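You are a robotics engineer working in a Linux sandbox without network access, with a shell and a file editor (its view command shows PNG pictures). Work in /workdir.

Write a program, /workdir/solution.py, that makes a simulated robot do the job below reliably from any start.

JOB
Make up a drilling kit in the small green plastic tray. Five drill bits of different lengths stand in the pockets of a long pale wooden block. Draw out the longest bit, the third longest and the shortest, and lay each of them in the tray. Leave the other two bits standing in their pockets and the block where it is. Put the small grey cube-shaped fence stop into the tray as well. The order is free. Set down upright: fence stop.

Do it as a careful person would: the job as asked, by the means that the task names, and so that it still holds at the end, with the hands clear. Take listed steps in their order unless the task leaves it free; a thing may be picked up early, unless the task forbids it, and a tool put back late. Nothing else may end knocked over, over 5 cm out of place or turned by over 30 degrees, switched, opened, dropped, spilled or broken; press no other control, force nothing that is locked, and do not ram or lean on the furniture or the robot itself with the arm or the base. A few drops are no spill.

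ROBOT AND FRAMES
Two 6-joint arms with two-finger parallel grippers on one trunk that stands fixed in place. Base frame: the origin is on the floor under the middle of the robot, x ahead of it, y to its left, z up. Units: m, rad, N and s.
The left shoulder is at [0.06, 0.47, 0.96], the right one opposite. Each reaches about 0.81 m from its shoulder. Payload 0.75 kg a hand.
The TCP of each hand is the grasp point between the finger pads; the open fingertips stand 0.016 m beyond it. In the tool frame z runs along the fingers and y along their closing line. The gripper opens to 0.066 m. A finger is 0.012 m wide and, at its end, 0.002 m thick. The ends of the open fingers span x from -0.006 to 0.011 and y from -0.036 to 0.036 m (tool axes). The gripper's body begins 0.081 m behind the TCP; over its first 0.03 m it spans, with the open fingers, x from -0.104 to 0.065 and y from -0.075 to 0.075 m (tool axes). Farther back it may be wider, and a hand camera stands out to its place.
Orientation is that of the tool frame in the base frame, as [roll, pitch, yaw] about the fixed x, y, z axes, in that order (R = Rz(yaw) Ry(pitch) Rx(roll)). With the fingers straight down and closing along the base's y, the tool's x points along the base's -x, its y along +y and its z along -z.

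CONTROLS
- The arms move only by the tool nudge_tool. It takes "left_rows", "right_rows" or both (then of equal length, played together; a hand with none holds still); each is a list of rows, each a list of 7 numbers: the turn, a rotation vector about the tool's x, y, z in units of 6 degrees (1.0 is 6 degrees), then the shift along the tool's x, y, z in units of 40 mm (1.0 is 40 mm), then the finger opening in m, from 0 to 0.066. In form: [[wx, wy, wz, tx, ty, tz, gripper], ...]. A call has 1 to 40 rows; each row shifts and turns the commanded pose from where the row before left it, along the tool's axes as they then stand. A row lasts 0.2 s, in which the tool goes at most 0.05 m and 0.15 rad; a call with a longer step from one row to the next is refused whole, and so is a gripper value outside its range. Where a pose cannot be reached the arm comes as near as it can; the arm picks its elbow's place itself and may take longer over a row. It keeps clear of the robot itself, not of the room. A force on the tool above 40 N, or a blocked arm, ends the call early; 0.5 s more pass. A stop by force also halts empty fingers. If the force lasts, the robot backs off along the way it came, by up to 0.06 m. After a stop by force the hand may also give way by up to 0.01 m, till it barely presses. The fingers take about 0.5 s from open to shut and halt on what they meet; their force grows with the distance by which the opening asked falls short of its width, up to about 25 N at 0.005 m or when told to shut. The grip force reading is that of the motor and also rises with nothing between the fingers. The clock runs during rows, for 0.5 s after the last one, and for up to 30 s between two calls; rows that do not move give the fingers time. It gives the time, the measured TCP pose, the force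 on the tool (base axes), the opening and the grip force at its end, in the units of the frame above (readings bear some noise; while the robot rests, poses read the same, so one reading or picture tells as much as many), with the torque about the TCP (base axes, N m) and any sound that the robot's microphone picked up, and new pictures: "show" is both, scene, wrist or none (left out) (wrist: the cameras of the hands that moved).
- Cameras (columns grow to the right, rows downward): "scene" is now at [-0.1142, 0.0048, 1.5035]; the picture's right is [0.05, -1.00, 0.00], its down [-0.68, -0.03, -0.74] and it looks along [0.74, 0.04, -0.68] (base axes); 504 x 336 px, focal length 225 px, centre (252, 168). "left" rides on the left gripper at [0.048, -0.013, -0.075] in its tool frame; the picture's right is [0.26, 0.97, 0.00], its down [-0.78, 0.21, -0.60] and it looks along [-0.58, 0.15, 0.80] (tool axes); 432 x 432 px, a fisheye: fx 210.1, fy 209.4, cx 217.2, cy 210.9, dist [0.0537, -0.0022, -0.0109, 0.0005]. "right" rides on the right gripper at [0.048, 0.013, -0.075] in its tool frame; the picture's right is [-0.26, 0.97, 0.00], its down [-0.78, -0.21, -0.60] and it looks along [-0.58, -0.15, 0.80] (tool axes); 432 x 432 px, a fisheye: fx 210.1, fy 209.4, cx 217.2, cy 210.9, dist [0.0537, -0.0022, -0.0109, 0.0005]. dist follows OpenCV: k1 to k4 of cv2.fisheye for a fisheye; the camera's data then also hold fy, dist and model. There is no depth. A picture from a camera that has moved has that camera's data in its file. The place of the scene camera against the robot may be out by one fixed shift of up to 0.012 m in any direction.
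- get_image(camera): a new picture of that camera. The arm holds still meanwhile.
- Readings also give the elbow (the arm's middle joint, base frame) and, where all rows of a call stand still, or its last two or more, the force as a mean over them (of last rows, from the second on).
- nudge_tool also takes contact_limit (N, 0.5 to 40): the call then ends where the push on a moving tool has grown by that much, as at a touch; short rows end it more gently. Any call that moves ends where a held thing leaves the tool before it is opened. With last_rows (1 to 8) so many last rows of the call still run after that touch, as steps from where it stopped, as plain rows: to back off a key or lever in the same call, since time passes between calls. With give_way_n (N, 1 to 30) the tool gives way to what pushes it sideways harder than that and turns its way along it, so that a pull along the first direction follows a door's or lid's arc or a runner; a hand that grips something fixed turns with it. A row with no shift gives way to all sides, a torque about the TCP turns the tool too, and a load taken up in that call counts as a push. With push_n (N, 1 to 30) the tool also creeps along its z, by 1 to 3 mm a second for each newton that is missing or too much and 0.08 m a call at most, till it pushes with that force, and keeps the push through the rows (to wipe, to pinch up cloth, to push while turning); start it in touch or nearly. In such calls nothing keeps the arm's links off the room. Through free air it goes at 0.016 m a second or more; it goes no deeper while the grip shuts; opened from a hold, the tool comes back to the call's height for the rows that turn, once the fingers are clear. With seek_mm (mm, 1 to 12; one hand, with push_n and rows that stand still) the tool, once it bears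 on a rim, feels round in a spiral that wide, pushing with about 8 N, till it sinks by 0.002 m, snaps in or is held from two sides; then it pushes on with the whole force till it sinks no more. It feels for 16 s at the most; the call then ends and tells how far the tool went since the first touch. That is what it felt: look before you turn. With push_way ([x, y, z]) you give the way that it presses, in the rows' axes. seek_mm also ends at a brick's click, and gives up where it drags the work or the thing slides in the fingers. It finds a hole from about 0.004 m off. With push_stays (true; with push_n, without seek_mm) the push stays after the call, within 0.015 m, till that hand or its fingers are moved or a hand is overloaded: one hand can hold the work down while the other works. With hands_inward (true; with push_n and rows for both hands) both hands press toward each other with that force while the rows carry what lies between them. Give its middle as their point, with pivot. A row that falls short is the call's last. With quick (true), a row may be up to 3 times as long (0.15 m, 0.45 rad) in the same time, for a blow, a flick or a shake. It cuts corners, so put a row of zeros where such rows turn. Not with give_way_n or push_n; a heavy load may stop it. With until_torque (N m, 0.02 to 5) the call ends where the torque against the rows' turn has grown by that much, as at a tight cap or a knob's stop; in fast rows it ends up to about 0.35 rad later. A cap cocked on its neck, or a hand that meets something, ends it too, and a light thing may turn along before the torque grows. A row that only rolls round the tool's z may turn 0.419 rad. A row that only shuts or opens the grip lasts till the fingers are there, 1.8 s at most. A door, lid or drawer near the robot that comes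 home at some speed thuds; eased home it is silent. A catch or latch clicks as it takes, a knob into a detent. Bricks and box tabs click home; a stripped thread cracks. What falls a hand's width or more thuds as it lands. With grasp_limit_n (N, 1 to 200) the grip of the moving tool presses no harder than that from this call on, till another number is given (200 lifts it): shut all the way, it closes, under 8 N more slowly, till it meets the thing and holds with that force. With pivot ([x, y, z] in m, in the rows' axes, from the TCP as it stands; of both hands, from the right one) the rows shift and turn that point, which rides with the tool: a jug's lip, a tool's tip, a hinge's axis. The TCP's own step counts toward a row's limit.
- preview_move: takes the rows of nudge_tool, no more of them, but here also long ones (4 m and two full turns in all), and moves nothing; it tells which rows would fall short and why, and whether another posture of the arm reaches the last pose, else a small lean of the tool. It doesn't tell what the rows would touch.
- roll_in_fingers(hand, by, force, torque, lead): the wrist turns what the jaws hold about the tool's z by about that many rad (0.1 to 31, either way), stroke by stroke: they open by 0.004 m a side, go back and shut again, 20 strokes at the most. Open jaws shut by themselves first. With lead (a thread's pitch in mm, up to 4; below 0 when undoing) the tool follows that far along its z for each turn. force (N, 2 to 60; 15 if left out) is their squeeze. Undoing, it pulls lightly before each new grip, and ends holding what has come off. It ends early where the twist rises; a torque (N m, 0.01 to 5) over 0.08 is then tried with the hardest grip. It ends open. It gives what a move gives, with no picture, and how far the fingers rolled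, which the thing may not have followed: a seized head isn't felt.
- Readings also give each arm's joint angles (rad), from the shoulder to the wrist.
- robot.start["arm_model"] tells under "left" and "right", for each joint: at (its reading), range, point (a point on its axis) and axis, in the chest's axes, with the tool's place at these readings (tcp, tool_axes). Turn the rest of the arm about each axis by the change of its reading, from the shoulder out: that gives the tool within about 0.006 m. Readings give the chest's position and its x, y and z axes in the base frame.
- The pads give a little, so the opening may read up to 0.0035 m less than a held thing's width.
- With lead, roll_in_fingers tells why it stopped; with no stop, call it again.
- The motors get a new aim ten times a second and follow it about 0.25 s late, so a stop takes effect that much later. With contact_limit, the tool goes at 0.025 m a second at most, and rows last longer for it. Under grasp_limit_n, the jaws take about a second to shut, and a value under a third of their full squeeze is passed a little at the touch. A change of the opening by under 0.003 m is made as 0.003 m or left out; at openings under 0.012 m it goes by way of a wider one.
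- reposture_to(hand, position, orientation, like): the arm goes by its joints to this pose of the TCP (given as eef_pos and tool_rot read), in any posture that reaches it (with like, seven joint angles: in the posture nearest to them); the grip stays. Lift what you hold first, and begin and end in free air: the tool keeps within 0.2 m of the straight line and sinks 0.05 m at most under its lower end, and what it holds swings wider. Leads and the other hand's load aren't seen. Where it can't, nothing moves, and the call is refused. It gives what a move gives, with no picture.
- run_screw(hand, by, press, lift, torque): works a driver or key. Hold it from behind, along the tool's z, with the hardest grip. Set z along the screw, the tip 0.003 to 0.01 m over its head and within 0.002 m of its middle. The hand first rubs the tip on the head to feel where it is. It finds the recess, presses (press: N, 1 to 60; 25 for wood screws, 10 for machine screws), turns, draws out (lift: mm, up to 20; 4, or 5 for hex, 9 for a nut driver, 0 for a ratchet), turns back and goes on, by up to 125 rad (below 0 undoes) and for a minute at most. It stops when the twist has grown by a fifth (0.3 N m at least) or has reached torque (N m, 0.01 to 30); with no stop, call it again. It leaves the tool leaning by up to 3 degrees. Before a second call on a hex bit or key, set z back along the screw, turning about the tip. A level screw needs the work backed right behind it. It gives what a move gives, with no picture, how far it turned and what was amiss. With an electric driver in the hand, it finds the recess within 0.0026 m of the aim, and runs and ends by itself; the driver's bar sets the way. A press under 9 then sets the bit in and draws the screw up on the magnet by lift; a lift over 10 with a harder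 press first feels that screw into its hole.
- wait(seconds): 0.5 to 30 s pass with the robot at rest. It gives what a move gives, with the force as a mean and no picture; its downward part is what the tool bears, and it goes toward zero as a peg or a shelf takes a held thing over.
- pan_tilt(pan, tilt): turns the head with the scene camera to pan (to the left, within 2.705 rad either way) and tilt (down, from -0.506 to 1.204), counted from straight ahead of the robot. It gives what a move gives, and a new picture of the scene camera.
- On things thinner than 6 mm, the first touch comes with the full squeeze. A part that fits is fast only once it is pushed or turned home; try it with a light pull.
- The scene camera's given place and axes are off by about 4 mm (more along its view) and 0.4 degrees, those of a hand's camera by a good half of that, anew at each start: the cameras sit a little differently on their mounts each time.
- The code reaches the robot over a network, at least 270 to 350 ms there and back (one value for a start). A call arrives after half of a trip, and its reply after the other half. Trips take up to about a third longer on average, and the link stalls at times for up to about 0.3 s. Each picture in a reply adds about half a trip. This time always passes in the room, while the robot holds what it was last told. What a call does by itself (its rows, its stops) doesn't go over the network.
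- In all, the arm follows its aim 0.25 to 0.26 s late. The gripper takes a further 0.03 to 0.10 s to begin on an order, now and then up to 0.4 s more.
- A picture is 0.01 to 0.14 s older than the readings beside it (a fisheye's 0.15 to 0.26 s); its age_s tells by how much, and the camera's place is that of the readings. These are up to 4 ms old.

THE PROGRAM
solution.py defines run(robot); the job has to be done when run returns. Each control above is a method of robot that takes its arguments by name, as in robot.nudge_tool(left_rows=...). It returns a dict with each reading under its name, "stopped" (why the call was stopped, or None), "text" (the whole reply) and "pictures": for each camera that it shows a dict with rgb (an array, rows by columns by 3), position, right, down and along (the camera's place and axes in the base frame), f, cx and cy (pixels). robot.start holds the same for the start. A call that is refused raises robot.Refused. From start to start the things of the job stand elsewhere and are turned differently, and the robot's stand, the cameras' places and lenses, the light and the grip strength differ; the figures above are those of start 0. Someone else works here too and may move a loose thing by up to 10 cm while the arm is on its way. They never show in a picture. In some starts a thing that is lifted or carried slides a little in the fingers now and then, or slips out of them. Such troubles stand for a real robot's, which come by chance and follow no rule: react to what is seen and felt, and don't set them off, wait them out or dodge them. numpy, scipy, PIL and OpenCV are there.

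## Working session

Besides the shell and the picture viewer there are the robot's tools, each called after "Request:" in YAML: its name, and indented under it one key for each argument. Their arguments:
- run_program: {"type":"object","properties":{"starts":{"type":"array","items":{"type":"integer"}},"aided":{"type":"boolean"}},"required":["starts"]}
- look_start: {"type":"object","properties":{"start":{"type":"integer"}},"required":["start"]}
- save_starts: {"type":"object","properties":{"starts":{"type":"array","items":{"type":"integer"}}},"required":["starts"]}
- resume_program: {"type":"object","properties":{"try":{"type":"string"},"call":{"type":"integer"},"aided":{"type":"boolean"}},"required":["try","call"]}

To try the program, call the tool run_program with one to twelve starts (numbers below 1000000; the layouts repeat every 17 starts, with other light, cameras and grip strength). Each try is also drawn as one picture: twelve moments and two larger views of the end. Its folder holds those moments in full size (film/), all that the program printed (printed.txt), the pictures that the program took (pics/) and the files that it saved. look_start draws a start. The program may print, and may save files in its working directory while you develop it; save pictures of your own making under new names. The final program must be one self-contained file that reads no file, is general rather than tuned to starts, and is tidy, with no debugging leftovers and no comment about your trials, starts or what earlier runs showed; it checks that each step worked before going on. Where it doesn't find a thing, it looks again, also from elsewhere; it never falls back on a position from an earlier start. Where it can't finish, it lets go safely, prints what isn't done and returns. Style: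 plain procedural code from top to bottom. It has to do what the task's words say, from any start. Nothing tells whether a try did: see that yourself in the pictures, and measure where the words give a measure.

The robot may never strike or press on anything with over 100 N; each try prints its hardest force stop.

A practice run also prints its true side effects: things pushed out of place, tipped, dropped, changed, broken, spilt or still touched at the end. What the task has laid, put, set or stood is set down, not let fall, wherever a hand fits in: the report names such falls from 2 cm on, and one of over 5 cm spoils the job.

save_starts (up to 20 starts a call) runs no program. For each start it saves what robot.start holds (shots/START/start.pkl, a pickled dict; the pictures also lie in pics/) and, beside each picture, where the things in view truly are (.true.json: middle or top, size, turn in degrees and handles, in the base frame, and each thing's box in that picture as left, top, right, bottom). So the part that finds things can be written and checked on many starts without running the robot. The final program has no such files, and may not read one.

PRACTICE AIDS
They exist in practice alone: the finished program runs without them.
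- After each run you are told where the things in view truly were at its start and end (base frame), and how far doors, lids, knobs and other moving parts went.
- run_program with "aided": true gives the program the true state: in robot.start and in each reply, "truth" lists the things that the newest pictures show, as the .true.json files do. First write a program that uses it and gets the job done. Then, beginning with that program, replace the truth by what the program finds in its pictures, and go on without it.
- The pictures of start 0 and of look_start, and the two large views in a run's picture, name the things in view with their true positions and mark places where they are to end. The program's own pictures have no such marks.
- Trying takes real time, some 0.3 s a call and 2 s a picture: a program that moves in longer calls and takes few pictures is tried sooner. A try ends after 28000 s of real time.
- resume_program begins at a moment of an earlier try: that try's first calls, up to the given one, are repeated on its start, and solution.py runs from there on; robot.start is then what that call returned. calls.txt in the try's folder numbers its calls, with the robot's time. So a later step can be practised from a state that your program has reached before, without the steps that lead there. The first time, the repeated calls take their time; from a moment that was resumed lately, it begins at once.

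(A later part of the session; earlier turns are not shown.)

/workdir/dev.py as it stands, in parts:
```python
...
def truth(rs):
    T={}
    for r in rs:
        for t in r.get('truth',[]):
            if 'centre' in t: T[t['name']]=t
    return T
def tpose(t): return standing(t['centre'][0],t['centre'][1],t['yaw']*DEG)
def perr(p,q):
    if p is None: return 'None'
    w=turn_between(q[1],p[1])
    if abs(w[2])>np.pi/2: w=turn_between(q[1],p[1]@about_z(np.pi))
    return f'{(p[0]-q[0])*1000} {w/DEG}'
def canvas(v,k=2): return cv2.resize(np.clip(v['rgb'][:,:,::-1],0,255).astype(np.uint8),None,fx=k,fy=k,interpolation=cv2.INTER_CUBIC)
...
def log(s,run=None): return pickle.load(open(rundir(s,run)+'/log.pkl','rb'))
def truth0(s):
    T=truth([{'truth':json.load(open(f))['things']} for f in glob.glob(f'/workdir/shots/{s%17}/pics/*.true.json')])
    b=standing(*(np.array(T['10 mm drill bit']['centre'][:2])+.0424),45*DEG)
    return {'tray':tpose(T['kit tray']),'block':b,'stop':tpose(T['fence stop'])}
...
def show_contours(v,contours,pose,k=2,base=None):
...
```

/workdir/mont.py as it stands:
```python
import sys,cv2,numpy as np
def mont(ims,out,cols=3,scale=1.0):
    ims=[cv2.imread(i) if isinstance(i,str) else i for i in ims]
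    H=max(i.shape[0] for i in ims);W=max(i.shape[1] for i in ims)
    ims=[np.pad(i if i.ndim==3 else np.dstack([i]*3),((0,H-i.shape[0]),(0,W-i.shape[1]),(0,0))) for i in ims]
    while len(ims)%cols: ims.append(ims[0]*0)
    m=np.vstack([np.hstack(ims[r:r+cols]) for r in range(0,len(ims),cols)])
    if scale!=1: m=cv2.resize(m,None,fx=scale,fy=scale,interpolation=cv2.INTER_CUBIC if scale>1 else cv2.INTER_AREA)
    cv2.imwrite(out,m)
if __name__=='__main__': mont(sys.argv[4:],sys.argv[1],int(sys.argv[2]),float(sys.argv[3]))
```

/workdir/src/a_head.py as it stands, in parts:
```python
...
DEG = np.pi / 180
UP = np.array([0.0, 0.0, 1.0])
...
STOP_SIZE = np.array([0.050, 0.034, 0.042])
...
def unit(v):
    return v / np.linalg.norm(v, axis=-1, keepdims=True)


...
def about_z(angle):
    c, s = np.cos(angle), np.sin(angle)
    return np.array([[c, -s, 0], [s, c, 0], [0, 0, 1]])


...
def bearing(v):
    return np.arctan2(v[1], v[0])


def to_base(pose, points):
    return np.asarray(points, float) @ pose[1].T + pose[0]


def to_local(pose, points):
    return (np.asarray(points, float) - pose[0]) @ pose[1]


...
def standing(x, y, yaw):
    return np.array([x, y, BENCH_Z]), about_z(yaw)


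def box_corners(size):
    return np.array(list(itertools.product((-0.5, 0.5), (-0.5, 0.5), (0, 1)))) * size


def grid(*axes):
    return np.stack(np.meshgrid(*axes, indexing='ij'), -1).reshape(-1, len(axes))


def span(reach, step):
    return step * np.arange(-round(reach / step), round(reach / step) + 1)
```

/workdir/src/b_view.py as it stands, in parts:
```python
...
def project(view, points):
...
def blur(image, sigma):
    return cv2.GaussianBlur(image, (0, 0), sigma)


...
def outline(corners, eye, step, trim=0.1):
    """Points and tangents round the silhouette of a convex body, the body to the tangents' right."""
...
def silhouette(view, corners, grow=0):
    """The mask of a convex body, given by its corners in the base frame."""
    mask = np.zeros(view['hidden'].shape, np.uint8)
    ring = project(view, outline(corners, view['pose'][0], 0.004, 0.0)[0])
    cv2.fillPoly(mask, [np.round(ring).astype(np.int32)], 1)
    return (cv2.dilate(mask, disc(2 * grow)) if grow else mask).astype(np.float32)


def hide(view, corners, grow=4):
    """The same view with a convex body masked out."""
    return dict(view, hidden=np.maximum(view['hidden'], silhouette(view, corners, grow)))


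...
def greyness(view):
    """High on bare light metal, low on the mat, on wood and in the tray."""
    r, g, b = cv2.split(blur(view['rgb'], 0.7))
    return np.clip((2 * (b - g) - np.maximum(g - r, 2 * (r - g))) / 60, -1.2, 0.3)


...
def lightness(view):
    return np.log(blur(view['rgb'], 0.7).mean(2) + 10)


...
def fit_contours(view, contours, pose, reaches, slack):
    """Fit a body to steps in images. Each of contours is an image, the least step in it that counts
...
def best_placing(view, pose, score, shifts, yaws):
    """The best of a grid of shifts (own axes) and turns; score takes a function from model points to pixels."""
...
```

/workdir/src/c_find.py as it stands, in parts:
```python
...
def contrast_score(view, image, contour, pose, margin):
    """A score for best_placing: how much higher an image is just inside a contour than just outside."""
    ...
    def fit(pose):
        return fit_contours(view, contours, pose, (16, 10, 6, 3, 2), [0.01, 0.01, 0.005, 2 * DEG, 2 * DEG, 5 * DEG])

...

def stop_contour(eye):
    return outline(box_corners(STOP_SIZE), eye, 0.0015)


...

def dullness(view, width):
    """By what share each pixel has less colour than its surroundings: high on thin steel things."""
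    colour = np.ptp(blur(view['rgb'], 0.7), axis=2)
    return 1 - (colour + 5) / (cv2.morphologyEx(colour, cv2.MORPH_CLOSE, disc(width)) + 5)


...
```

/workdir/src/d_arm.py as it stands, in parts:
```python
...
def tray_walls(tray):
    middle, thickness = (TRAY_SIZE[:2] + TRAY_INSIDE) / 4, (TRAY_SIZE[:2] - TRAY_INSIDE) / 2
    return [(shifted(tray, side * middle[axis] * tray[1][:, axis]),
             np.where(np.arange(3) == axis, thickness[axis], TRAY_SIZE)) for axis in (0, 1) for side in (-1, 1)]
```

```bash
cd /workdir && cat dev.py && cat show.py && cat pics.py && cat t42.py && cat t44.py t45.py && ls runs | tail -50
```

```text
import pickle,glob,time,json,sys,os
for f in sorted(glob.glob('/workdir/src/[a-y]_*.py')): exec(compile(open(f).read(),f,'exec'))
from mont import mont
np.set_printoptions(precision=1,suppress=True,linewidth=190)
def tool_of(r,h): return np.array(r[h+'_eef_pos']),Rotation.from_euler('xyz',r[h+'_tool_rot']).as_matrix()
def truth(rs):
    T={}
    for r in rs:
        for t in r.get('truth',[]):
            if 'centre' in t: T[t['name']]=t
    return T
def tpose(t): return standing(t['centre'][0],t['centre'][1],t['yaw']*DEG)
def perr(p,q):
    if p is None: return 'None'
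    w=turn_between(q[1],p[1])
    if abs(w[2])>np.pi/2: w=turn_between(q[1],p[1]@about_z(np.pi))
    return f'{(p[0]-q[0])*1000} {w/DEG}'
def canvas(v,k=2): return cv2.resize(np.clip(v['rgb'][:,:,::-1],0,255).astype(np.uint8),None,fx=k,fy=k,interpolation=cv2.INTER_CUBIC)
def dots(im,v,P,col=(0,0,255),k=2):
    for p in project(v,P): cv2.circle(im,tuple(((p+.5)*k).astype(int)),1,col,-1)
def rundir(s,run=None):
    return sorted(glob.glob(f'/workdir/runs/{run or "*"}_start{s}'))[-1]
def log(s,run=None): return pickle.load(open(rundir(s,run)+'/log.pkl','rb'))
def truth0(s):
    T=truth([{'truth':json.load(open(f))['things']} for f in glob.glob(f'/workdir/shots/{s%17}/pics/*.true.json')])
    b=standing(*(np.array(T['10 mm drill bit']['centre'][:2])+.0424),45*DEG)
    return {'tray':tpose(T['kit tray']),'block':b,'stop':tpose(T['fence stop'])}
class Replay:
    def __init__(s,r): s.r=r
    def __getattr__(s,n): return lambda **k: s.r
def hand_of(e): return 'left' if 'left_rows' in e['args'] else 'right' if 'right_rows' in e['args'] else e['args'].get('hand')
def relook(e):
    import copy
    c=copy.deepcopy(e['cell']); c['robot']=Replay(e['reply']); c['reply']=e['reply']; h=hand_of(e)
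    return c,h,look(c,h)
def pic(e,label=None):
    p=list(e['reply']['pictures'].values())[0]; im=np.ascontiguousarray(np.asarray(p['rgb'])[:,:,::-1]).astype(np.uint8)
    if label: cv2.putText(im,label,(4,im.shape[0]-8),0,0.5,(0,255,255),1)
    return im
def edges(size,n=25):
    c=box_corners(size); return np.vstack([np.linspace(a,b,n) for a,b in itertools.combinations(c,2) if (np.abs(a-b)>1e-9).sum()==1])
def show_contours(v,contours,pose,k=2,base=None):
    im=canvas(v,k) if base is None else base
    for image,least,contour in contours:
        P,Tn=contour(to_local(pose,v['pose'][0])); W=to_base(pose,P)
        f,n,w=match_edges(v,image,W,Tn@pose[1].T,2,least); px=project(v,W); e=((px-f)*n).sum(1); seen=is_seen(v,px)
        for p,ee,ww,s in zip(px,e,w,seen):
            if s: cv2.circle(im,tuple(((p+.5)*k).astype(int)),2,(255,0,0) if ww<=.2 else (0,0,255) if abs(ee)>=1.3 else (0,255,255),-1)
    return im
from dev import *
def fmt(n):
    name,o,t=n
    if name=='travel': return f'miss{(o[2][0]-o[1][0])*1000}'
    if name=='refine': return f'r{o}'
    if name=='fit_lying_bit': return f'lying{o[0][0]*1000}{round(bearing(o[0][1][:,0])/DEG)} mark {o[1]:.2f}'
    if name.startswith('fit_') or name=='level_by':
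        if o is None: return name+' None'
        if isinstance(o,tuple) and np.shape(o[1])==(3,3): return f'{name}{o[0]*1000}{round(bearing(o[1][:,0])/DEG)},{o[1][:2,2]/DEG}'
    if name.startswith('plan'): return name+(' None' if o is None else '')
    return f'{name} {o}'
if __name__=='__main__':
    L=log(int(sys.argv[1]),sys.argv[4] if len(sys.argv)>4 else None); a=int(sys.argv[2]) if len(sys.argv)>2 else 1; b=int(sys.argv[3]) if len(sys.argv)>3 else len(L)
    for i,e in enumerate(L,1):
        if not a<=i<=b: continue
        h=hand_of(e); r=e['reply']; w=[x for x in e['where'] if not x.startswith(('run','persist'))]
        notes=[n for n in e['notes']]
        rs=[n for n in notes if n[0]=='refine']; notes=[n for n in notes if n[0]!='refine']
        print(i,'>'.join(x.split(':')[0] if k else x for k,x in enumerate(w[-3:])),(f"g{r[h+'_finger_gap']*1000:.0f}" if h else ''),r['stopped'] or '',' '.join(fmt(n) for n in notes if n[0] not in ('plan_placing','standing_bit')),max([n[1] for n in rs[1:]]) if len(rs)>1 else '')
from dev import *
s=int(sys.argv[1]); L=log(s,os.environ.get('RUN')); cols=int(sys.argv[2]); scale=float(sys.argv[3])
idx=[]
for a in sys.argv[4:]:
    if '-' in a: x,y=map(int,a.split('-')); idx+=range(x,min(y,len(L))+1)
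    else: idx.append(int(a))
mont([pic(L[i-1],f"{i} {[w for w in L[i-1]['where'] if not w.startswith(('look:','see_'))][-1]}") for i in idx if L[i-1]['reply'].get('pictures')],'my/m.png',cols,scale)
from dev import *
out=[]
for d in sorted(glob.glob('runs/00[7-9]_start*')+glob.glob('runs/0[1-9]?_start*')):
    if not os.path.exists(d+'/log.pkl'): continue
    s=int(d.split('start')[1]); L=pickle.load(open(d+'/log.pkl','rb')); n=0
    for i,e in enumerate(L,1):
        N={n[0]:n[1] for n in e['notes']}
        if 'fit_stop' in N:
            n+=1
            if n>9 and not (s==140 and i in (111,113,118,194,196)): continue
            c,h,v=relook(e); T=truth([e['reply']]).get('fence stop')
            w='find' if 'find_stop' in str(e['where']) else 'pick'
            out.append(dict(s=s,i=i,w=w,v=v,guess=c['stop'],old=N['fit_stop'],T=T,h=h,tray=c['tray'],tool=hand_pose(c,h),raw=e['reply']['pictures'][h]))
pickle.dump(out,open('my/stopviews.pkl','wb')); print(len(out))
from dev import *
np.set_printoptions(precision=2)
for d in sorted(glob.glob('runs/008_start*')+glob.glob('runs/0[1-9]?_start*')):
    s=int(d.split('start')[1]); L=pickle.load(open(d+'/log.pkl','rb')); out=[]
    for i,e in enumerate(L):
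        h=hand_of(e)
        if 'grasp' in str(e['where']) and e['cell'][h]['gap']==0:
            g=[x['reply'][h+'_finger_gap']*1000 for x in L[i:i+9] if x['cell'][h]['gap']==0]
            out.append(f"{g[0]:.1f}({min(g):.1f}-{max(g):.1f}) F{e['reply'][h+'_finger_force']:.0f}")
    print(s,*out,'open',L[8]['reply']['left_finger_gap']*1000)
from dev import *
np.set_printoptions(precision=1)
for d in sorted(glob.glob('runs/008_start*')+glob.glob('runs/0[1-9]?_start*')):
    s=int(d.split('start')[1]); L=pickle.load(open(d+'/log.pkl','rb')); out=[]; M=[]
    for i,e in enumerate(L):
        h=hand_of(e)
        if 'grasp' in str(e['where']) and 'draw_bit' in str(e['where']) and e['cell'][h]['gap']==0:
            c=dict(e['cell'],reply=L[i-1]['reply']); t=relative(c['block'],hand_pose(c,h)); pad=to_base(t,PAD)
            out.append(f"g{e['reply'][h+'_finger_gap']*1000:.1f} y{pad[1]*1000:.1f}"); M.append(c[h]['mount'][0]*1000)
            p=L[i-1]['reply']['pictures'][h]; giv=relative(tool_of(L[i-1]['reply'],h),make_view(p)['pose'])
    if M: 
        opens=[e['cell']['left']['mount'][0]*1000 for e in L if 'draw_bit' in str(e['where']) and 'set_gap' in e['where'][-1] and e['cell']['left']['gap']==AJAR and 'grasp' not in str(e['where'])]
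        print(s,*out,'| mount',np.mean(M,0),'open',np.mean(opens,0),'given',giv[0]*1000,'f',round(p['f'],1))
002_start11
003_start11
004_start0
004_start1
004_start10
004_start12
004_start2
004_start3
004_start4
004_start5
004_start6
004_start7
004_start8
004_start9
005_start1
005_start4
006_start1
006_start5
007_start102
007_start104
007_start115
007_start118
008_start119
008_start120
008_start121
008_start122
008_start123
008_start124
008_start125
008_start126
008_start127
008_start128
008_start129
008_start130
012_start131
012_start132
012_start133
012_start134
012_start135
012_start136
012_start137
012_start139
012_start140
012_start141
012_start144
012_start146
```

```bash
cd /workdir && cat > t50.py <<'E'
from dev import *
V=pickle.load(open('my/stopviews.pkl','rb'))
sel=[x for x in V if x['s'] in (135,140,133,121)]
ims=[]
for x in sel:
    im=canvas(x['v'],1); cv2.putText(im,f"{x['s']} {x['i']} {x['w']}",(4,420),0,0.6,(0,255,255),1); ims.append(im)
print(len(ims)); mont(ims[:20],'my/m.png',5,0.8)
E
python3 t50.py
```

```text
28
```

View /workdir/my/m.png

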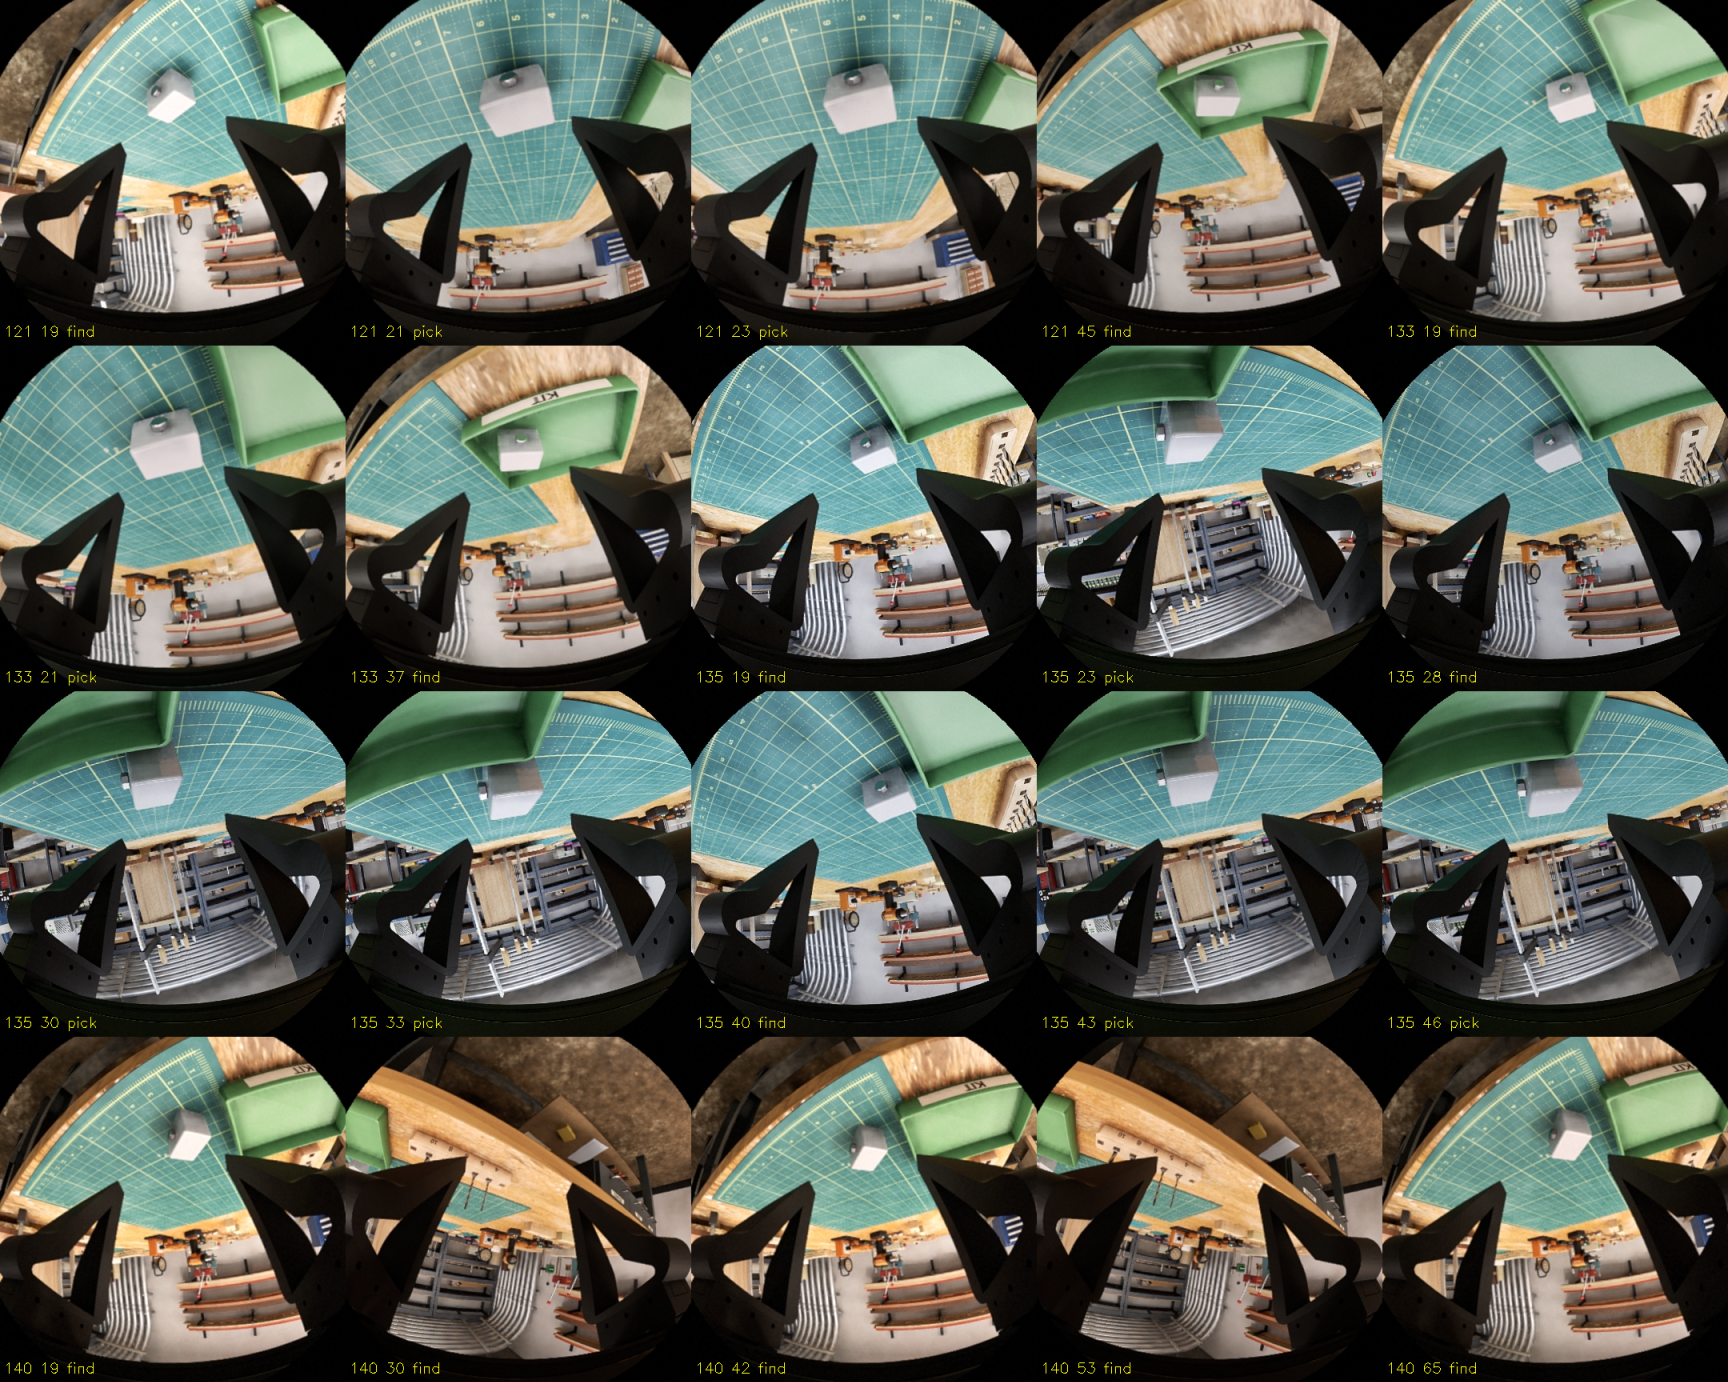

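```bash
cd /workdir && cp -r src old/src_v3 && python3 - <<'E'
import re
p='src/c_find.py'; s=open(p).read()
a=s.index('def stop_contour(eye):'); b=s.index('def dullness(')
new='''def top_edges(size, eye):
    """The edges between a box's top and those of its sides that face the eye."""
    points, tangents = outline(box_corners(size * [1, 1, 0]) + size * UP, eye, 0.0015)
    outward = np.cross(tangents, UP)
    outward *= np.sign((outward * points).sum(1))[:, None]
    near = ((eye - points) * outward).sum(1) > 0.01
    return points[near], tangents[near]


def settle_stop(view, size, starts):
    """The best fit of a light grey box of some size from some poses, with its share of matched edges; or None."""
    contours = [(greyness(view), 0.08, lambda eye: outline(box_corners(size), eye, 0.0015)),
                (lightness(view), 0.03, lambda eye: top_edges(size, eye))]
    fits = [fit_contours(view, contours, pose, (8, 5, 3, 2), [0.015, 0.015, 0.01, DEG, DEG, 15 * DEG]) for pose in starts]
    pose, good = max(fits, key=lambda fit: 2 * fit[1].sum() - len(fit[1]))
    top = (silhouette(view, to_base(pose, box_corners(size * [0.8, 0.8, 0]) + size * UP)) > 0) & (view['hidden'] == 0)
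    if good.sum() < 70 or good.mean() < 0.65 or not top.any():
        return None
    colour = np.median(view['rgb'][top], 0)
    if np.ptp(colour) > 0.2 * colour.max() or colour.max() < 100:
        return None
    return (pose[0], about_z(bearing(pose[1][:, 0]))), good.mean()


def stop_placings(view, size, guess, yaws):
    """For each of some turns from a guess, the best place near it for a grey box; the best first."""
    soft, placings = blur(greyness(view), 2), []
    for yaw in yaws:
        pose = guess[0], guess[1] @ about_z(yaw)
        sight = unit(to_local(pose, view['pose'][0]))
        shifts = grid(span(0.009, 0.003), span(0.009, 0.003), [0])[:, None] + span(0.012, 0.012)[:, None] * sight
        score = contrast_score(view, soft, lambda eye: outline(box_corners(size), eye, 0.0015), pose, 0.003)
        placings.append(best_placing(view, pose, score, shifts.reshape(-1, 3), [0]))
    return sorted(placings, key=lambda placing: -placing[0])


def fit_stop(view, size, guess, *reaches):
    """The stop's body in a hand camera's picture, near a guess or else anywhere within some reaches of it."""
    if not reaches:
        return settle_stop(view, size, [guess, stop_placings(view, size, guess, span(8, 8) * DEG)[0][1]])
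    rough = contrast_score(view, blur(greyness(view), 4), lambda eye: outline(box_corners(0.04), eye, 0.008), guess, 0.008)
    middles = {tuple(best_placing(view, guess, rough, grid(span(reach, 0.005), span(reach, 0.005), [0]), [0])[1][0])
               for reach in reaches}
    placings = [placing for middle in middles
                for placing in stop_placings(view, size, (np.array(middle), guess[1]), span(85, 10) * DEG)[:4]]
    return settle_stop(view, size, [pose for _, pose in placings])


'''
open(p,'w').write(s[:a]+new+s[b:])
p='src/d_arm.py'; s=open(p).read()
s+='''

def past_walls(view, tray, point):
    """The same view without those of the tray's walls that stand between the camera and a point."""
    for pose, size in tray_walls(tray):
        if np.prod(to_local(pose, [view['pose'][0], point])[:, size.argmin()]) < 0:
            view = hide(view, to_base(pose, box_corners(size)))
    return view
'''
open(p,'w').write(s)
E
cat > t51.py <<'E'
from dev import *
import dev
V=pickle.load(open('my/stopviews.pkl','rb'))
for x in V:
    v,g=x['v'],x['guess']
    if x['T'] is not None: T=tpose(x['T'])
    else: T=None
    if g is None: g=standing(*((x['old'] or T or truth0(x['s'])['stop'])[0][:2]+[0.008,-0.005]),0)
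    v2=past_walls(v,x['tray'],g[0]); t=time.time()
    r=fit_stop(v2,STOP_SIZE,g,0.04,0.12) if x['w']=='find' else fit_stop(v2,STOP_SIZE,g)
    t=time.time()-t
    d=None if r is None or x['old'] is None else perr(r[0],x['old'])
    big= d is None or np.linalg.norm(r[0][0]-x['old'][0])>0.002 or abs(np.sin(bearing(r[0][1][:,0])-bearing(x['old'][1][:,0])))>0.05 or r[1]<0.85
    if big: print(x['s'],x['i'],x['w'],'new',None if r is None else f'{r[1]:.2f}','vs old',d if x['old'] else 'oldNone','| vs truth',None if T is None or r is None else perr(r[0],T),'| guess',None if r is None else perr(r[0],g),f'{t:.1f}s')
E
python3 t51.py
```

```text
102 16 pick new 0.82 vs old [-0.1  0.  -1.1] [ 0.   0.  -0.1] | vs truth [ 1.1  9.8 -1.6] [ 0.   0.  -1.4] | guess [-6.3  1.2 -0.3] [0.  0.  1.1] 0.1s
102 21 pick new 0.82 vs old [-0.1 -0.1 -1. ] [ 0.   0.  -0.3] | vs truth [ 0.9  9.4 -1. ] [ 0.   0.  -1.4] | guess [-0.4 -0.5 -0.5] [ 0.   0.  -0.1] 0.1s
102 30 find new None vs old oldNone | vs truth None | guess None 0.9s
102 37 find new None vs old None | vs truth None | guess None 0.8s
102 43 pick new 0.89 vs old [-0.1 -2.   0.6] [ 0.   0.  -2.8] | vs truth [ 1.7  7.1 -1. ] [ 0.   0.  -2.3] | guess [-0.2  0.  -0.9] [ 0.   0.  -0.1] 0.1s
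102 59 find new 0.98 vs old [-5.5 -2.7  3.5] [0.  0.  2.9] | vs truth [8.4 6.3 0.6] [ 0.   0.  -1.1] | guess [ 3.8  1.3 -3.8] [ 0.1 -0.1 -1. ] 0.5s
104 32 find new 0.74 vs old oldNone | vs truth [18.9  1.3 -2.8] [0.  0.  4.1] | guess [ 2.8 12.  -7.4] [-0.1 -0.3  2.6] 0.3s
104 39 find new 0.80 vs old oldNone | vs truth [18.1 -0.3 -2.6] [0.  0.  3.6] | guess [ 2.  10.4 -7.2] [-0.1 -0.3  2. ] 0.3s
104 48 find new None vs old oldNone | vs truth None | guess None 0.5s
104 62 find new 0.78 vs old oldNone | vs truth [19.3 -1.  -3.6] [0.  0.  4.6] | guess [ 3.2  9.7 -8.2] [-0.1 -0.3  3. ] 0.4s
104 71 find new None vs old oldNone | vs truth None | guess None 0.7s
104 85 find new 0.79 vs old oldNone | vs truth [18.9 -1.4 -4.1] [0.  0.  4.2] | guess [ 2.8  9.3 -8.7] [-0.1 -0.3  2.7] 0.4s
104 94 find new None vs old oldNone | vs truth None | guess None 0.5s
115 35 find new 0.99 vs old oldNone | vs truth [ 5.1 -0.5 -3.5] [0.  0.  1.2] | guess [ 2.7  9.1 -7.1] [-0.2  0.3  0.5] 0.3s
115 42 find new 0.98 vs old oldNone | vs truth [ 4.7 -0.8 -3.4] [0.  0.  3.5] | guess [ 2.4  8.8 -7. ] [-0.2  0.3  2.8] 0.4s
115 51 find new None vs old oldNone | vs truth None | guess None 0.3s
115 65 find new 1.00 vs old oldNone | vs truth [ 4.1  0.7 -1.6] [0.  0.  2.2] | guess [ 1.8 10.3 -5.2] [-0.2  0.3  1.5] 0.3s
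115 74 find new None vs old oldNone | vs truth None | guess None 0.3s
115 88 find new 0.99 vs old oldNone | vs truth [ 5.8  2.1 -2.7] [0.  0.  2.2] | guess [ 3.4 11.7 -6.3] [-0.2  0.3  1.5] 0.3s
118 16 pick new None vs old oldNone | vs truth None | guess None 0.1s
118 23 pick new 0.85 vs old [0.  0.  0.4] [0.  0.  0.4] | vs truth [5.5 3.6 0.9] [0.  0.  4.3] | guess [-3.3  3.9  2.9] [0. 0. 2.] 0.1s
118 44 find new 0.78 vs old [ 0.2 -0.1 -0.2] [ 0.   0.  -0.6] | vs truth [17.8 -5.3  0.9] [0.  0.  4.4] | guess [ 7.2  8.  -2.9] [-0.3 -0.2 -1.2] 0.3s
119 48 find new 0.98 vs old [-3.3 -2.1  2.3] [0.  0.  1.2] | vs truth [ 9.7  8.6 -4.1] [ 0.   0.  -0.3] | guess [ 4.9  5.5 -8.1] [-0.   0.1  1.3] 0.3s
120 19 find new 0.98 vs old [-1.8 -1.   1.2] [ 0.   0.  -0.4] | vs truth [-2.8  4.4  2.8] [ 0.   0.  -1.9] | guess [-9.8  4.   2.8] [ 0.   0.  43.1] 0.3s
120 39 find new 0.78 vs old [-41.9 -30.1  40.1] [ 0.   0.  87.4] | vs truth [-5.   2.4 25.4] [  0.   0. -89.] | guess [-17.3  14.1  21.5] [-0.1  0.1 84.6] 0.3s
121 23 pick new 0.78 vs old [-0.3  0.2  1. ] [0.  0.  0.5] | vs truth [11.4 -3.3  4.2] [0.  0.  3.6] | guess [-0.1  0.6 -0.5] [0. 0. 1.] 0.1s
121 45 find new 0.82 vs old [-0.8 -1.6  1.5] [0.  0.  1.4] | vs truth [17.1 -0.4  1.6] [0.  0.  3.1] | guess [ 0.8  6.8 -2.7] [-0.2 -0.2  0.5] 0.4s
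122 40 find new None vs old oldNone | vs truth None | guess None 0.4s
122 47 find new None vs old oldNone | vs truth None | guess None 0.4s
122 58 find new None vs old oldNone | vs truth None | guess None 0.7s
122 70 find new None vs old oldNone | vs truth None | guess None 0.3s
122 77 find new None vs old oldNone | vs truth None | guess None 0.4s
122 88 find new None vs old oldNone | vs truth None | guess None 0.6s
122 100 find new None vs old oldNone | vs truth None | guess None 0.3s
123 19 find new 0.97 vs old [-2.  -0.6  1.3] [0.  0.  0.9] | vs truth [ 9.1  1.8 -0. ] [0.  0.  0.2] | guess [-10.    4.4  -0. ] [ 0.   0.  -2.8] 0.4s
123 35 pick new 0.78 vs old [ 0.6 -0.6 -0.8] [ 0.   0.  -0.4] | vs truth [3.3 1.  2.1] [ 0.   0.  -0.2] | guess [-2.1 -0.1  2.1] [ 0.   0.  -1.5] 0.1s
123 56 find new 0.77 vs old [-0.5 -0.8  0.8] [0.  0.  0.3] | vs truth [12.4  6.7 -0.5] [0.  0.  1.1] | guess [ 9.5 13.4 -5.8] [-0.8  0.5  1.9] 0.3s
125 23 pick new 0.83 vs old [-0.2 -0.6  1.9] [ 0.  0. -0.] | vs truth [ 9.9 -2.8  2.9] [0. 0. 0.] | guess [-0.8 -0.5  0.4] [ 0.  0. -0.] 0.1s
126 24 pick new None vs old oldNone | vs truth None | guess None 0.1s
126 52 find new 0.86 vs old [-1.7 -1.5  1.7] [0.  0.  0.9] | vs truth [15.3  7.7 -4.3] [0.  0.  1.6] | guess [ 7.6  7.6 -8.6] [ 0.1 -0.3  4.4] 0.5s
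128 44 find new 0.98 vs old [-1.6 -1.3  1.2] [0.  0.  0.6] | vs truth [5.3 7.2 0.8] [ 0.   0.  -0.8] | guess [ 5.5  4.3 -3.3] [ 0.1  0.1 -0.8] 0.5s
129 46 find new 0.70 vs old [-0.6 -0.3  0.4] [ 0.   0.  -0.4] | vs truth [ 41.3  36.  -13.8] [0.  0.  1.4] | guess [ 21.2  35.1 -18. ] [ 0.1  0.1 -3.9] 0.5s
130 42 find new 0.82 vs old [-0.2 -0.3  0.4] [0.  0.  1.4] | vs truth [ 9.9 14.7 -9.1] [0.  0.  1.7] | guess [ 18.3  -5.8 -13.3] [0.  0.  0.3] 0.5s
132 48 find new 0.84 vs old [-1.2 -0.8  0.9] [0.  0.  1.1] | vs truth [38.9 14.6  1.9] [ 0.   0.  -0.1] | guess [34.9  0.3 -4.5] [ 1.  -2.1 -3.4] 0.3s
134 39 find new 0.85 vs old [-0.5 -0.4  0.6] [0.  0.  0.7] | vs truth [11.6  6.9 -2.2] [0.  0.  0.6] | guess [ 8.3  4.8 -6.3] [0.  0.  0.6] 0.3s
135 23 pick new 0.86 vs old oldNone | vs truth [  8.3  -5.5 -12.7] [0.  0.  1.2] | guess [ -0.9  -9.6 -12.5] [0.  0.  1.5] 0.1s
135 33 pick new 0.93 vs old [-25.5  12.9   6.8] [ 0.   0.  83.6] | vs truth [  2.6  -4.6 -12. ] [0.  0.  0.6] | guess [ 0.9 -1.8 -1.7] [ 0.   0.  -1.1] 0.1s
135 46 pick new 0.91 vs old [-24.5  11.8   6.7] [ 0.   0.  83.4] | vs truth [  2.7  -5.1 -10.6] [0.  0.  0.4] | guess [ 1.  -2.4 -0.6] [ 0.   0.  -1.9] 0.1s
136 27 pick new 0.83 vs old [ 0.3  0.3 -0.8] [0.  0.  0.1] | vs truth [ 4.1 10.9  3.6] [ 0.   0.  -1.1] | guess [ 0.3  0.8 -0.7] [ 0.   0.  -0.2] 0.1s
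136 44 find new 0.94 vs old [-5.6 -3.6 -0.4] [0.  0.  0.3] | vs truth [3.4 6.2 0.5] [ 0.   0.  -0.3] | guess [-4.7  1.3 -3.2] [-0.2  0.3 -6.1] 0.3s
137 40 find new 0.82 vs old [-3.  -2.8  2.8] [0.  0.  1.3] | vs truth [-0.9  9.5 -1.7] [0.  0.  0.9] | guess [ 2.3  9.5 -5.2] [-0.2  0.3  0.4] 0.3s
139 39 find new 0.90 vs old [-8.3 -7.2  6.9] [0.  0.  2.7] | vs truth [ 6.3 11.1  2.8] [ 0.   0.  -1.2] | guess [ 2.4  6.8 -0.7] [-0.2  0.3  0.7] 0.3s
140 19 find new 0.94 vs old oldNone | vs truth [12.8  3.6  1.7] [ 0.   0.  -0.3] | guess [4.8 8.6 1.7] [ 0.   0.  -3.3] 0.3s
140 30 find new None vs old oldNone | vs truth None | guess None 0.3s
140 42 find new 0.93 vs old oldNone | vs truth [13.4  4.7  2.8] [ 0.  0. -0.] | guess [5.4 9.7 2.8] [ 0.  0. -3.] 0.3s
140 53 find new None vs old oldNone | vs truth None | guess None 0.3s
140 65 find new 0.93 vs old oldNone | vs truth [15.5  4.8  2.5] [0. 0. 1.] | guess [7.5 9.8 2.5] [ 0.  0. -2.] 0.3s
140 76 find new None vs old oldNone | vs truth None | guess None 0.5s
140 88 find new 0.92 vs old oldNone | vs truth [15.8  5.1  2.1] [0.  0.  0.6] | guess [ 7.8 10.1  2.1] [ 0.   0.  -2.4] 0.3s
140 99 find new None vs old oldNone | vs truth None | guess None 0.5s
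140 113 pick new None vs old oldNone | vs truth None | guess None 0.1s
140 118 find new 0.84 vs old oldNone | vs truth [11.7  4.9  1.4] [ 0.   0.  -0.6] | guess [-44.1 -40.3   2.1] [0.  0.  0.9] 0.5s
140 196 pick new 0.82 vs old oldNone | vs truth [11.8  8.1 -4.6] [ 0.   0.  -1.2] | guess [-4.6  2.5 -5.6] [0.  0.  0.7] 0.1s
141 38 find new 0.77 vs old [-0.9 -1.1  1.2] [0.  0.  1.4] | vs truth [13.7 11.   1.6] [0.  0.  1.8] | guess [ 7.2  9.8 -2.4] [0.  0.1 2.2] 0.4s
146 21 pick new 0.86 vs old [-2.8 -0.7  2. ] [ 0.  0. -2.] | vs truth [ 4.4 11.8  2.8] [ 0.   0.  -0.3] | guess [-6.4 -1.   3.3] [0.  0.  0.5] 0.1s
146 38 find new 0.85 vs old [-4.8 -3.5  3.9] [0.  0.  1.3] | vs truth [11.1 17.4 -4.3] [0.  0.  0.6] | guess [ 6.2  9.5 -8.4] [0.  0.1 1.5] 0.4s
```

```bash
cd /workdir && cat > t52.py <<'E'
from dev import *
import dev
V=pickle.load(open('my/stopviews.pkl','rb'))
ims=[]
want=[tuple(map(int,a.split(':'))) for a in sys.argv[1:]]
for x in V:
    if (x['s'],x['i']) not in want: continue
    v,g=x['v'],x['guess']
    T=tpose(x['T']) if x['T'] is not None else None
    if g is None: g=standing(*((x['old'] or T or truth0(x['s'])['stop'])[0][:2]+[0.008,-0.005]),0)
    v2=past_walls(v,x['tray'],g[0])
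    r=fit_stop(v2,STOP_SIZE,g,0.04,0.12) if x['w']=='find' else fit_stop(v2,STOP_SIZE,g)
    P=r[0] if r else g
    k=5
    vv=dict(v2,rgb=v2['rgb']*(1-0.4*v2['hidden'][...,None]))
    contours = [(greyness(v2), 0.08, lambda eye: outline(box_corners(STOP_SIZE), eye, 0.0015)),(lightness(v2), 0.03, lambda eye: top_edges(STOP_SIZE, eye))]
    im=show_contours(v2,contours,P,k,canvas(vv,k))
    c=(project(v,P[0]+0.02*UP)*k).astype(int); im=np.pad(im,((300,300),(300,300),(0,0)))[c[1]+40:c[1]+560,c[0]+40:c[0]+560].copy()
    cv2.putText(im,f"{x['s']} {x['i']} {x['w']} {r and round(r[1],2)}",(4,510),0,0.7,(0,255,255),2); ims.append(im)
mont(ims,'my/m.png',4,0.9)
E
python3 t52.py 120:39 122:40 122:47 129:46 132:48 104:32 121:23 123:35 141:38 118:44 135:23 140:113
```

```text
(no output)
```

View /workdir/my/m.png

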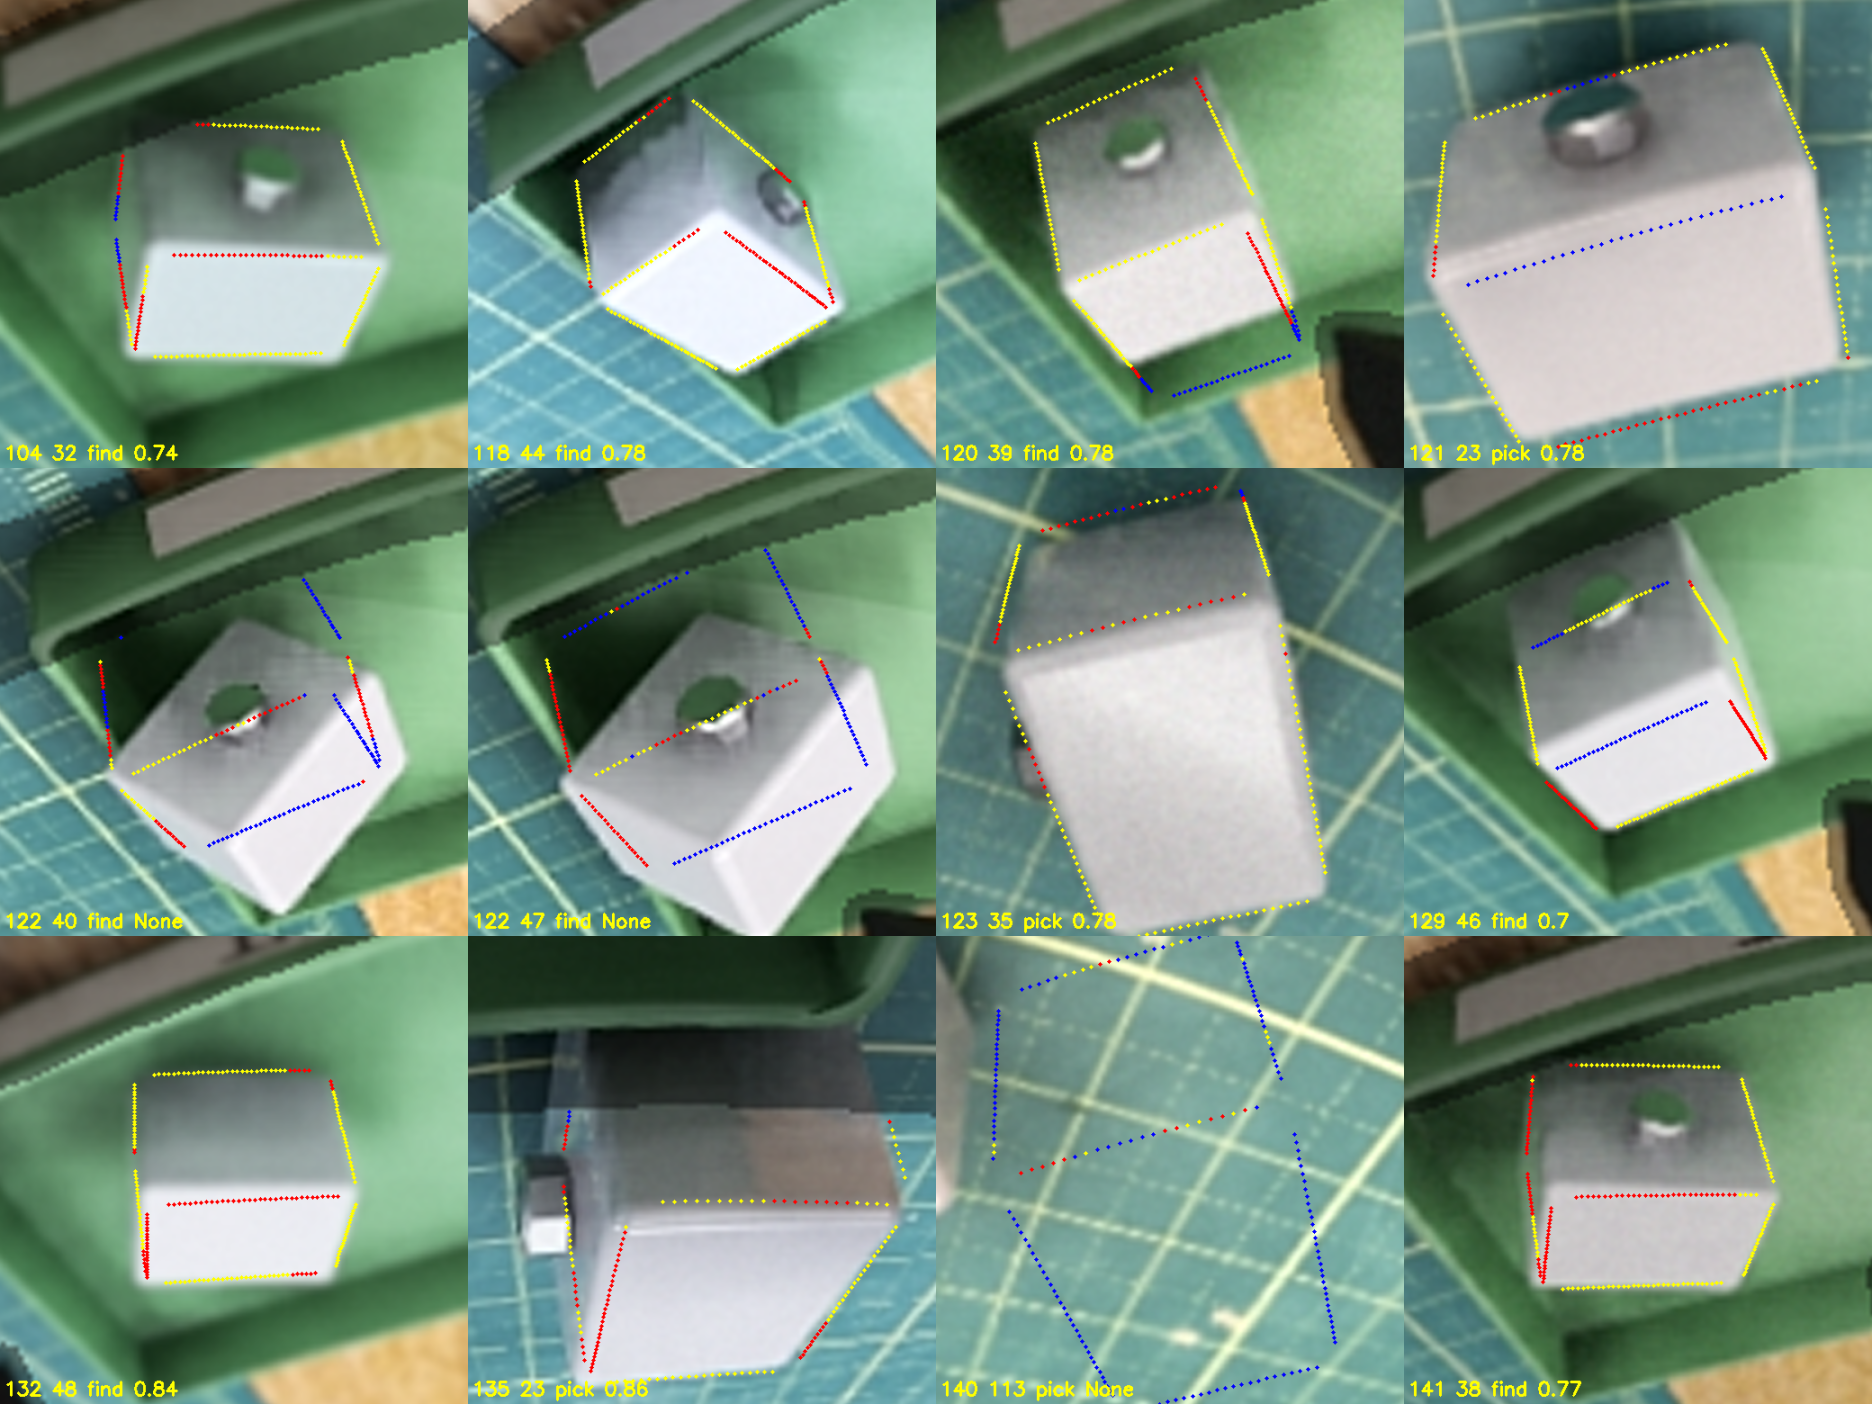

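```bash
cd /workdir && python3 show.py 132 36 50 | cut -c1-260; python3 - <<'E'
from dev import *
L=log(132)
last=None
for i,e in enumerate(L,1):
    T=truth([e['reply']])
    if T and 30<i<70: print(i,{k[:5]:(np.round(np.array(v['centre'])*1000),v['yaw']) for k,v in T.items() if k in('fence stop','kit tray')})
E
```

```text
36 put_down:955>move_to>travel g49  miss[-0.7 -1.4 -2.7] 
37 put_down:955>move_to>travel g49  miss[ 0.1  0.4 -0.6] 
38 put_down:959>touch_down>travel g49  miss[ 0.  1. -0.] 
39 put_down:959>touch_down>travel g49  miss[-0.3  0.5  0.4] 
40 put_down:959>touch_down>travel g49  miss[ 0.2 -1.1 -1.4] 
41 put_down:959>touch_down>travel g49  miss[ 1.1 -1.4  0.8] 
42 put_down:960>release>set_gap g59   
43 rise:747>move_to>travel g59  miss[ 0.4  0.8 -6.1] 
44 rise:747>move_to>travel g59  miss[-1.2 -1.2  1.9] 
45 look_at:883>go_over>swing_to g59   
46 look_at:883>go_over>travel g59  miss[-0.5 -1.1  0.6] 
47 find_stop:987>look_at>set_gap g66   
48 find_stop:987>look_at>look g66  fit_stop[586.1 -80.6 862. ]-73,[0. 0.] fit_tray None (165, 0.99)
49 rise:747>move_to>travel g66  miss[ 0.1 -1.2  0. ] 
50 go_over:766>park>swing_to g66   
31 {'fence': (array([ 653., -149.,  924.]), 147.0), 'kit t': (array([530., -63., 877.]), -45.0)}
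32 {'fence': (array([ 655., -149.,  937.]), 147.0), 'kit t': (array([530., -63., 877.]), -45.0)}
33 {'fence': (array([ 566., -101.,  936.]), 110.0), 'kit t': (array([530., -63., 877.]), -45.0)}
34 {'fence': (array([ 566., -101.,  936.]), 110.0), 'kit t': (array([530., -63., 877.]), -45.0)}
35 {'fence': (array([544., -95., 916.]), 108.0), 'kit t': (array([530., -63., 877.]), -45.0)}
36 {'fence': (array([542., -96., 906.]), 107.0), 'kit t': (array([530., -63., 877.]), -45.0)}
37 {'fence': (array([543., -94., 908.]), 108.0), 'kit t': (array([530., -63., 877.]), -45.0)}
38 {'fence': (array([544., -94., 899.]), 108.0), 'kit t': (array([530., -63., 877.]), -45.0)}
39 {'fence': (array([545., -94., 896.]), 108.0), 'kit t': (array([530., -63., 877.]), -45.0)}
40 {'fence': (array([546., -96., 892.]), 108.0), 'kit t': (array([530., -63., 877.]), -45.0)}
41 {'fence': (array([547., -96., 890.]), 107.0), 'kit t': (array([530., -63., 877.]), -45.0)}
42 {'fence': (array([546., -96., 887.]), 108.0), 'kit t': (array([530., -63., 877.]), -45.0)}
43 {'fence': (array([546., -96., 887.]), 108.0), 'kit t': (array([530., -63., 877.]), -45.0)}
44 {'fence': (array([546., -96., 887.]), 108.0), 'kit t': (array([530., -63., 877.]), -45.0)}
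45 {'fence': (array([546., -96., 887.]), 108.0), 'kit t': (array([530., -63., 877.]), -45.0)}
46 {'fence': (array([546., -96., 887.]), 108.0), 'kit t': (array([530., -63., 877.]), -45.0)}
47 {'fence': (array([546., -96., 887.]), 108.0), 'kit t': (array([530., -63., 877.]), -45.0)}
48 {'fence': (array([546., -96., 887.]), 108.0), 'kit t': (array([530., -63., 877.]), -45.0)}
49 {'fence': (array([546., -96., 887.]), 108.0), 'kit t': (array([530., -63., 877.]), -45.0)}
50 {'fence': (array([546., -96., 887.]), 108.0)}
51 {'fence': (array([546., -96., 887.]), 108.0), 'kit t': (array([530., -63., 877.]), -45.0)}
52 {'fence': (array([546., -96., 887.]), 108.0), 'kit t': (array([530., -63., 877.]), -45.0)}
53 {'fence': (array([546., -96., 887.]), 108.0), 'kit t': (array([530., -63., 877.]), -45.0)}
54 {'fence': (array([546., -96., 887.]), 108.0), 'kit t': (array([530., -63., 877.]), -45.0)}
55 {'fence': (array([546., -96., 887.]), 108.0), 'kit t': (array([530., -63., 877.]), -45.0)}
56 {'fence': (array([546., -96., 887.]), 108.0), 'kit t': (array([530., -63., 877.]), -45.0)}
57 {'fence': (array([546., -96., 887.]), 108.0), 'kit t': (array([530., -63., 877.]), -45.0)}
58 {'fence': (array([546., -96., 887.]), 108.0), 'kit t': (array([530., -63., 877.]), -45.0)}
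59 {'fence': (array([546., -96., 887.]), 108.0), 'kit t': (array([530., -63., 877.]), -45.0)}
60 {'fence': (array([546., -96., 887.]), 108.0), 'kit t': (array([530., -63., 877.]), -45.0)}
61 {'fence': (array([546., -96., 887.]), 108.0), 'kit t': (array([530., -63., 877.]), -45.0)}
62 {'fence': (array([546., -96., 887.]), 108.0), 'kit t': (array([530., -63., 877.]), -45.0)}
63 {'fence': (array([546., -96., 887.]), 108.0), 'kit t': (array([530., -63., 877.]), -45.0)}
64 {'fence': (array([546., -96., 887.]), 108.0), 'kit t': (array([530., -63., 877.]), -45.0)}
65 {'fence': (array([546., -96., 887.]), 108.0), 'kit t': (array([530., -63., 877.]), -45.0)}
66 {'fence': (array([546., -96., 887.]), 108.0), 'kit t': (array([530., -63., 877.]), -45.0)}
67 {'fence': (array([546., -96., 887.]), 108.0), 'kit t': (array([530., -63., 877.]), -45.0)}
68 {'fence': (array([546., -96., 887.]), 108.0), 'kit t': (array([530., -63., 877.]), -45.0)}
69 {'fence': (array([546., -96., 887.]), 108.0), 'kit t': (array([530., -63., 877.]), -45.0)}
```

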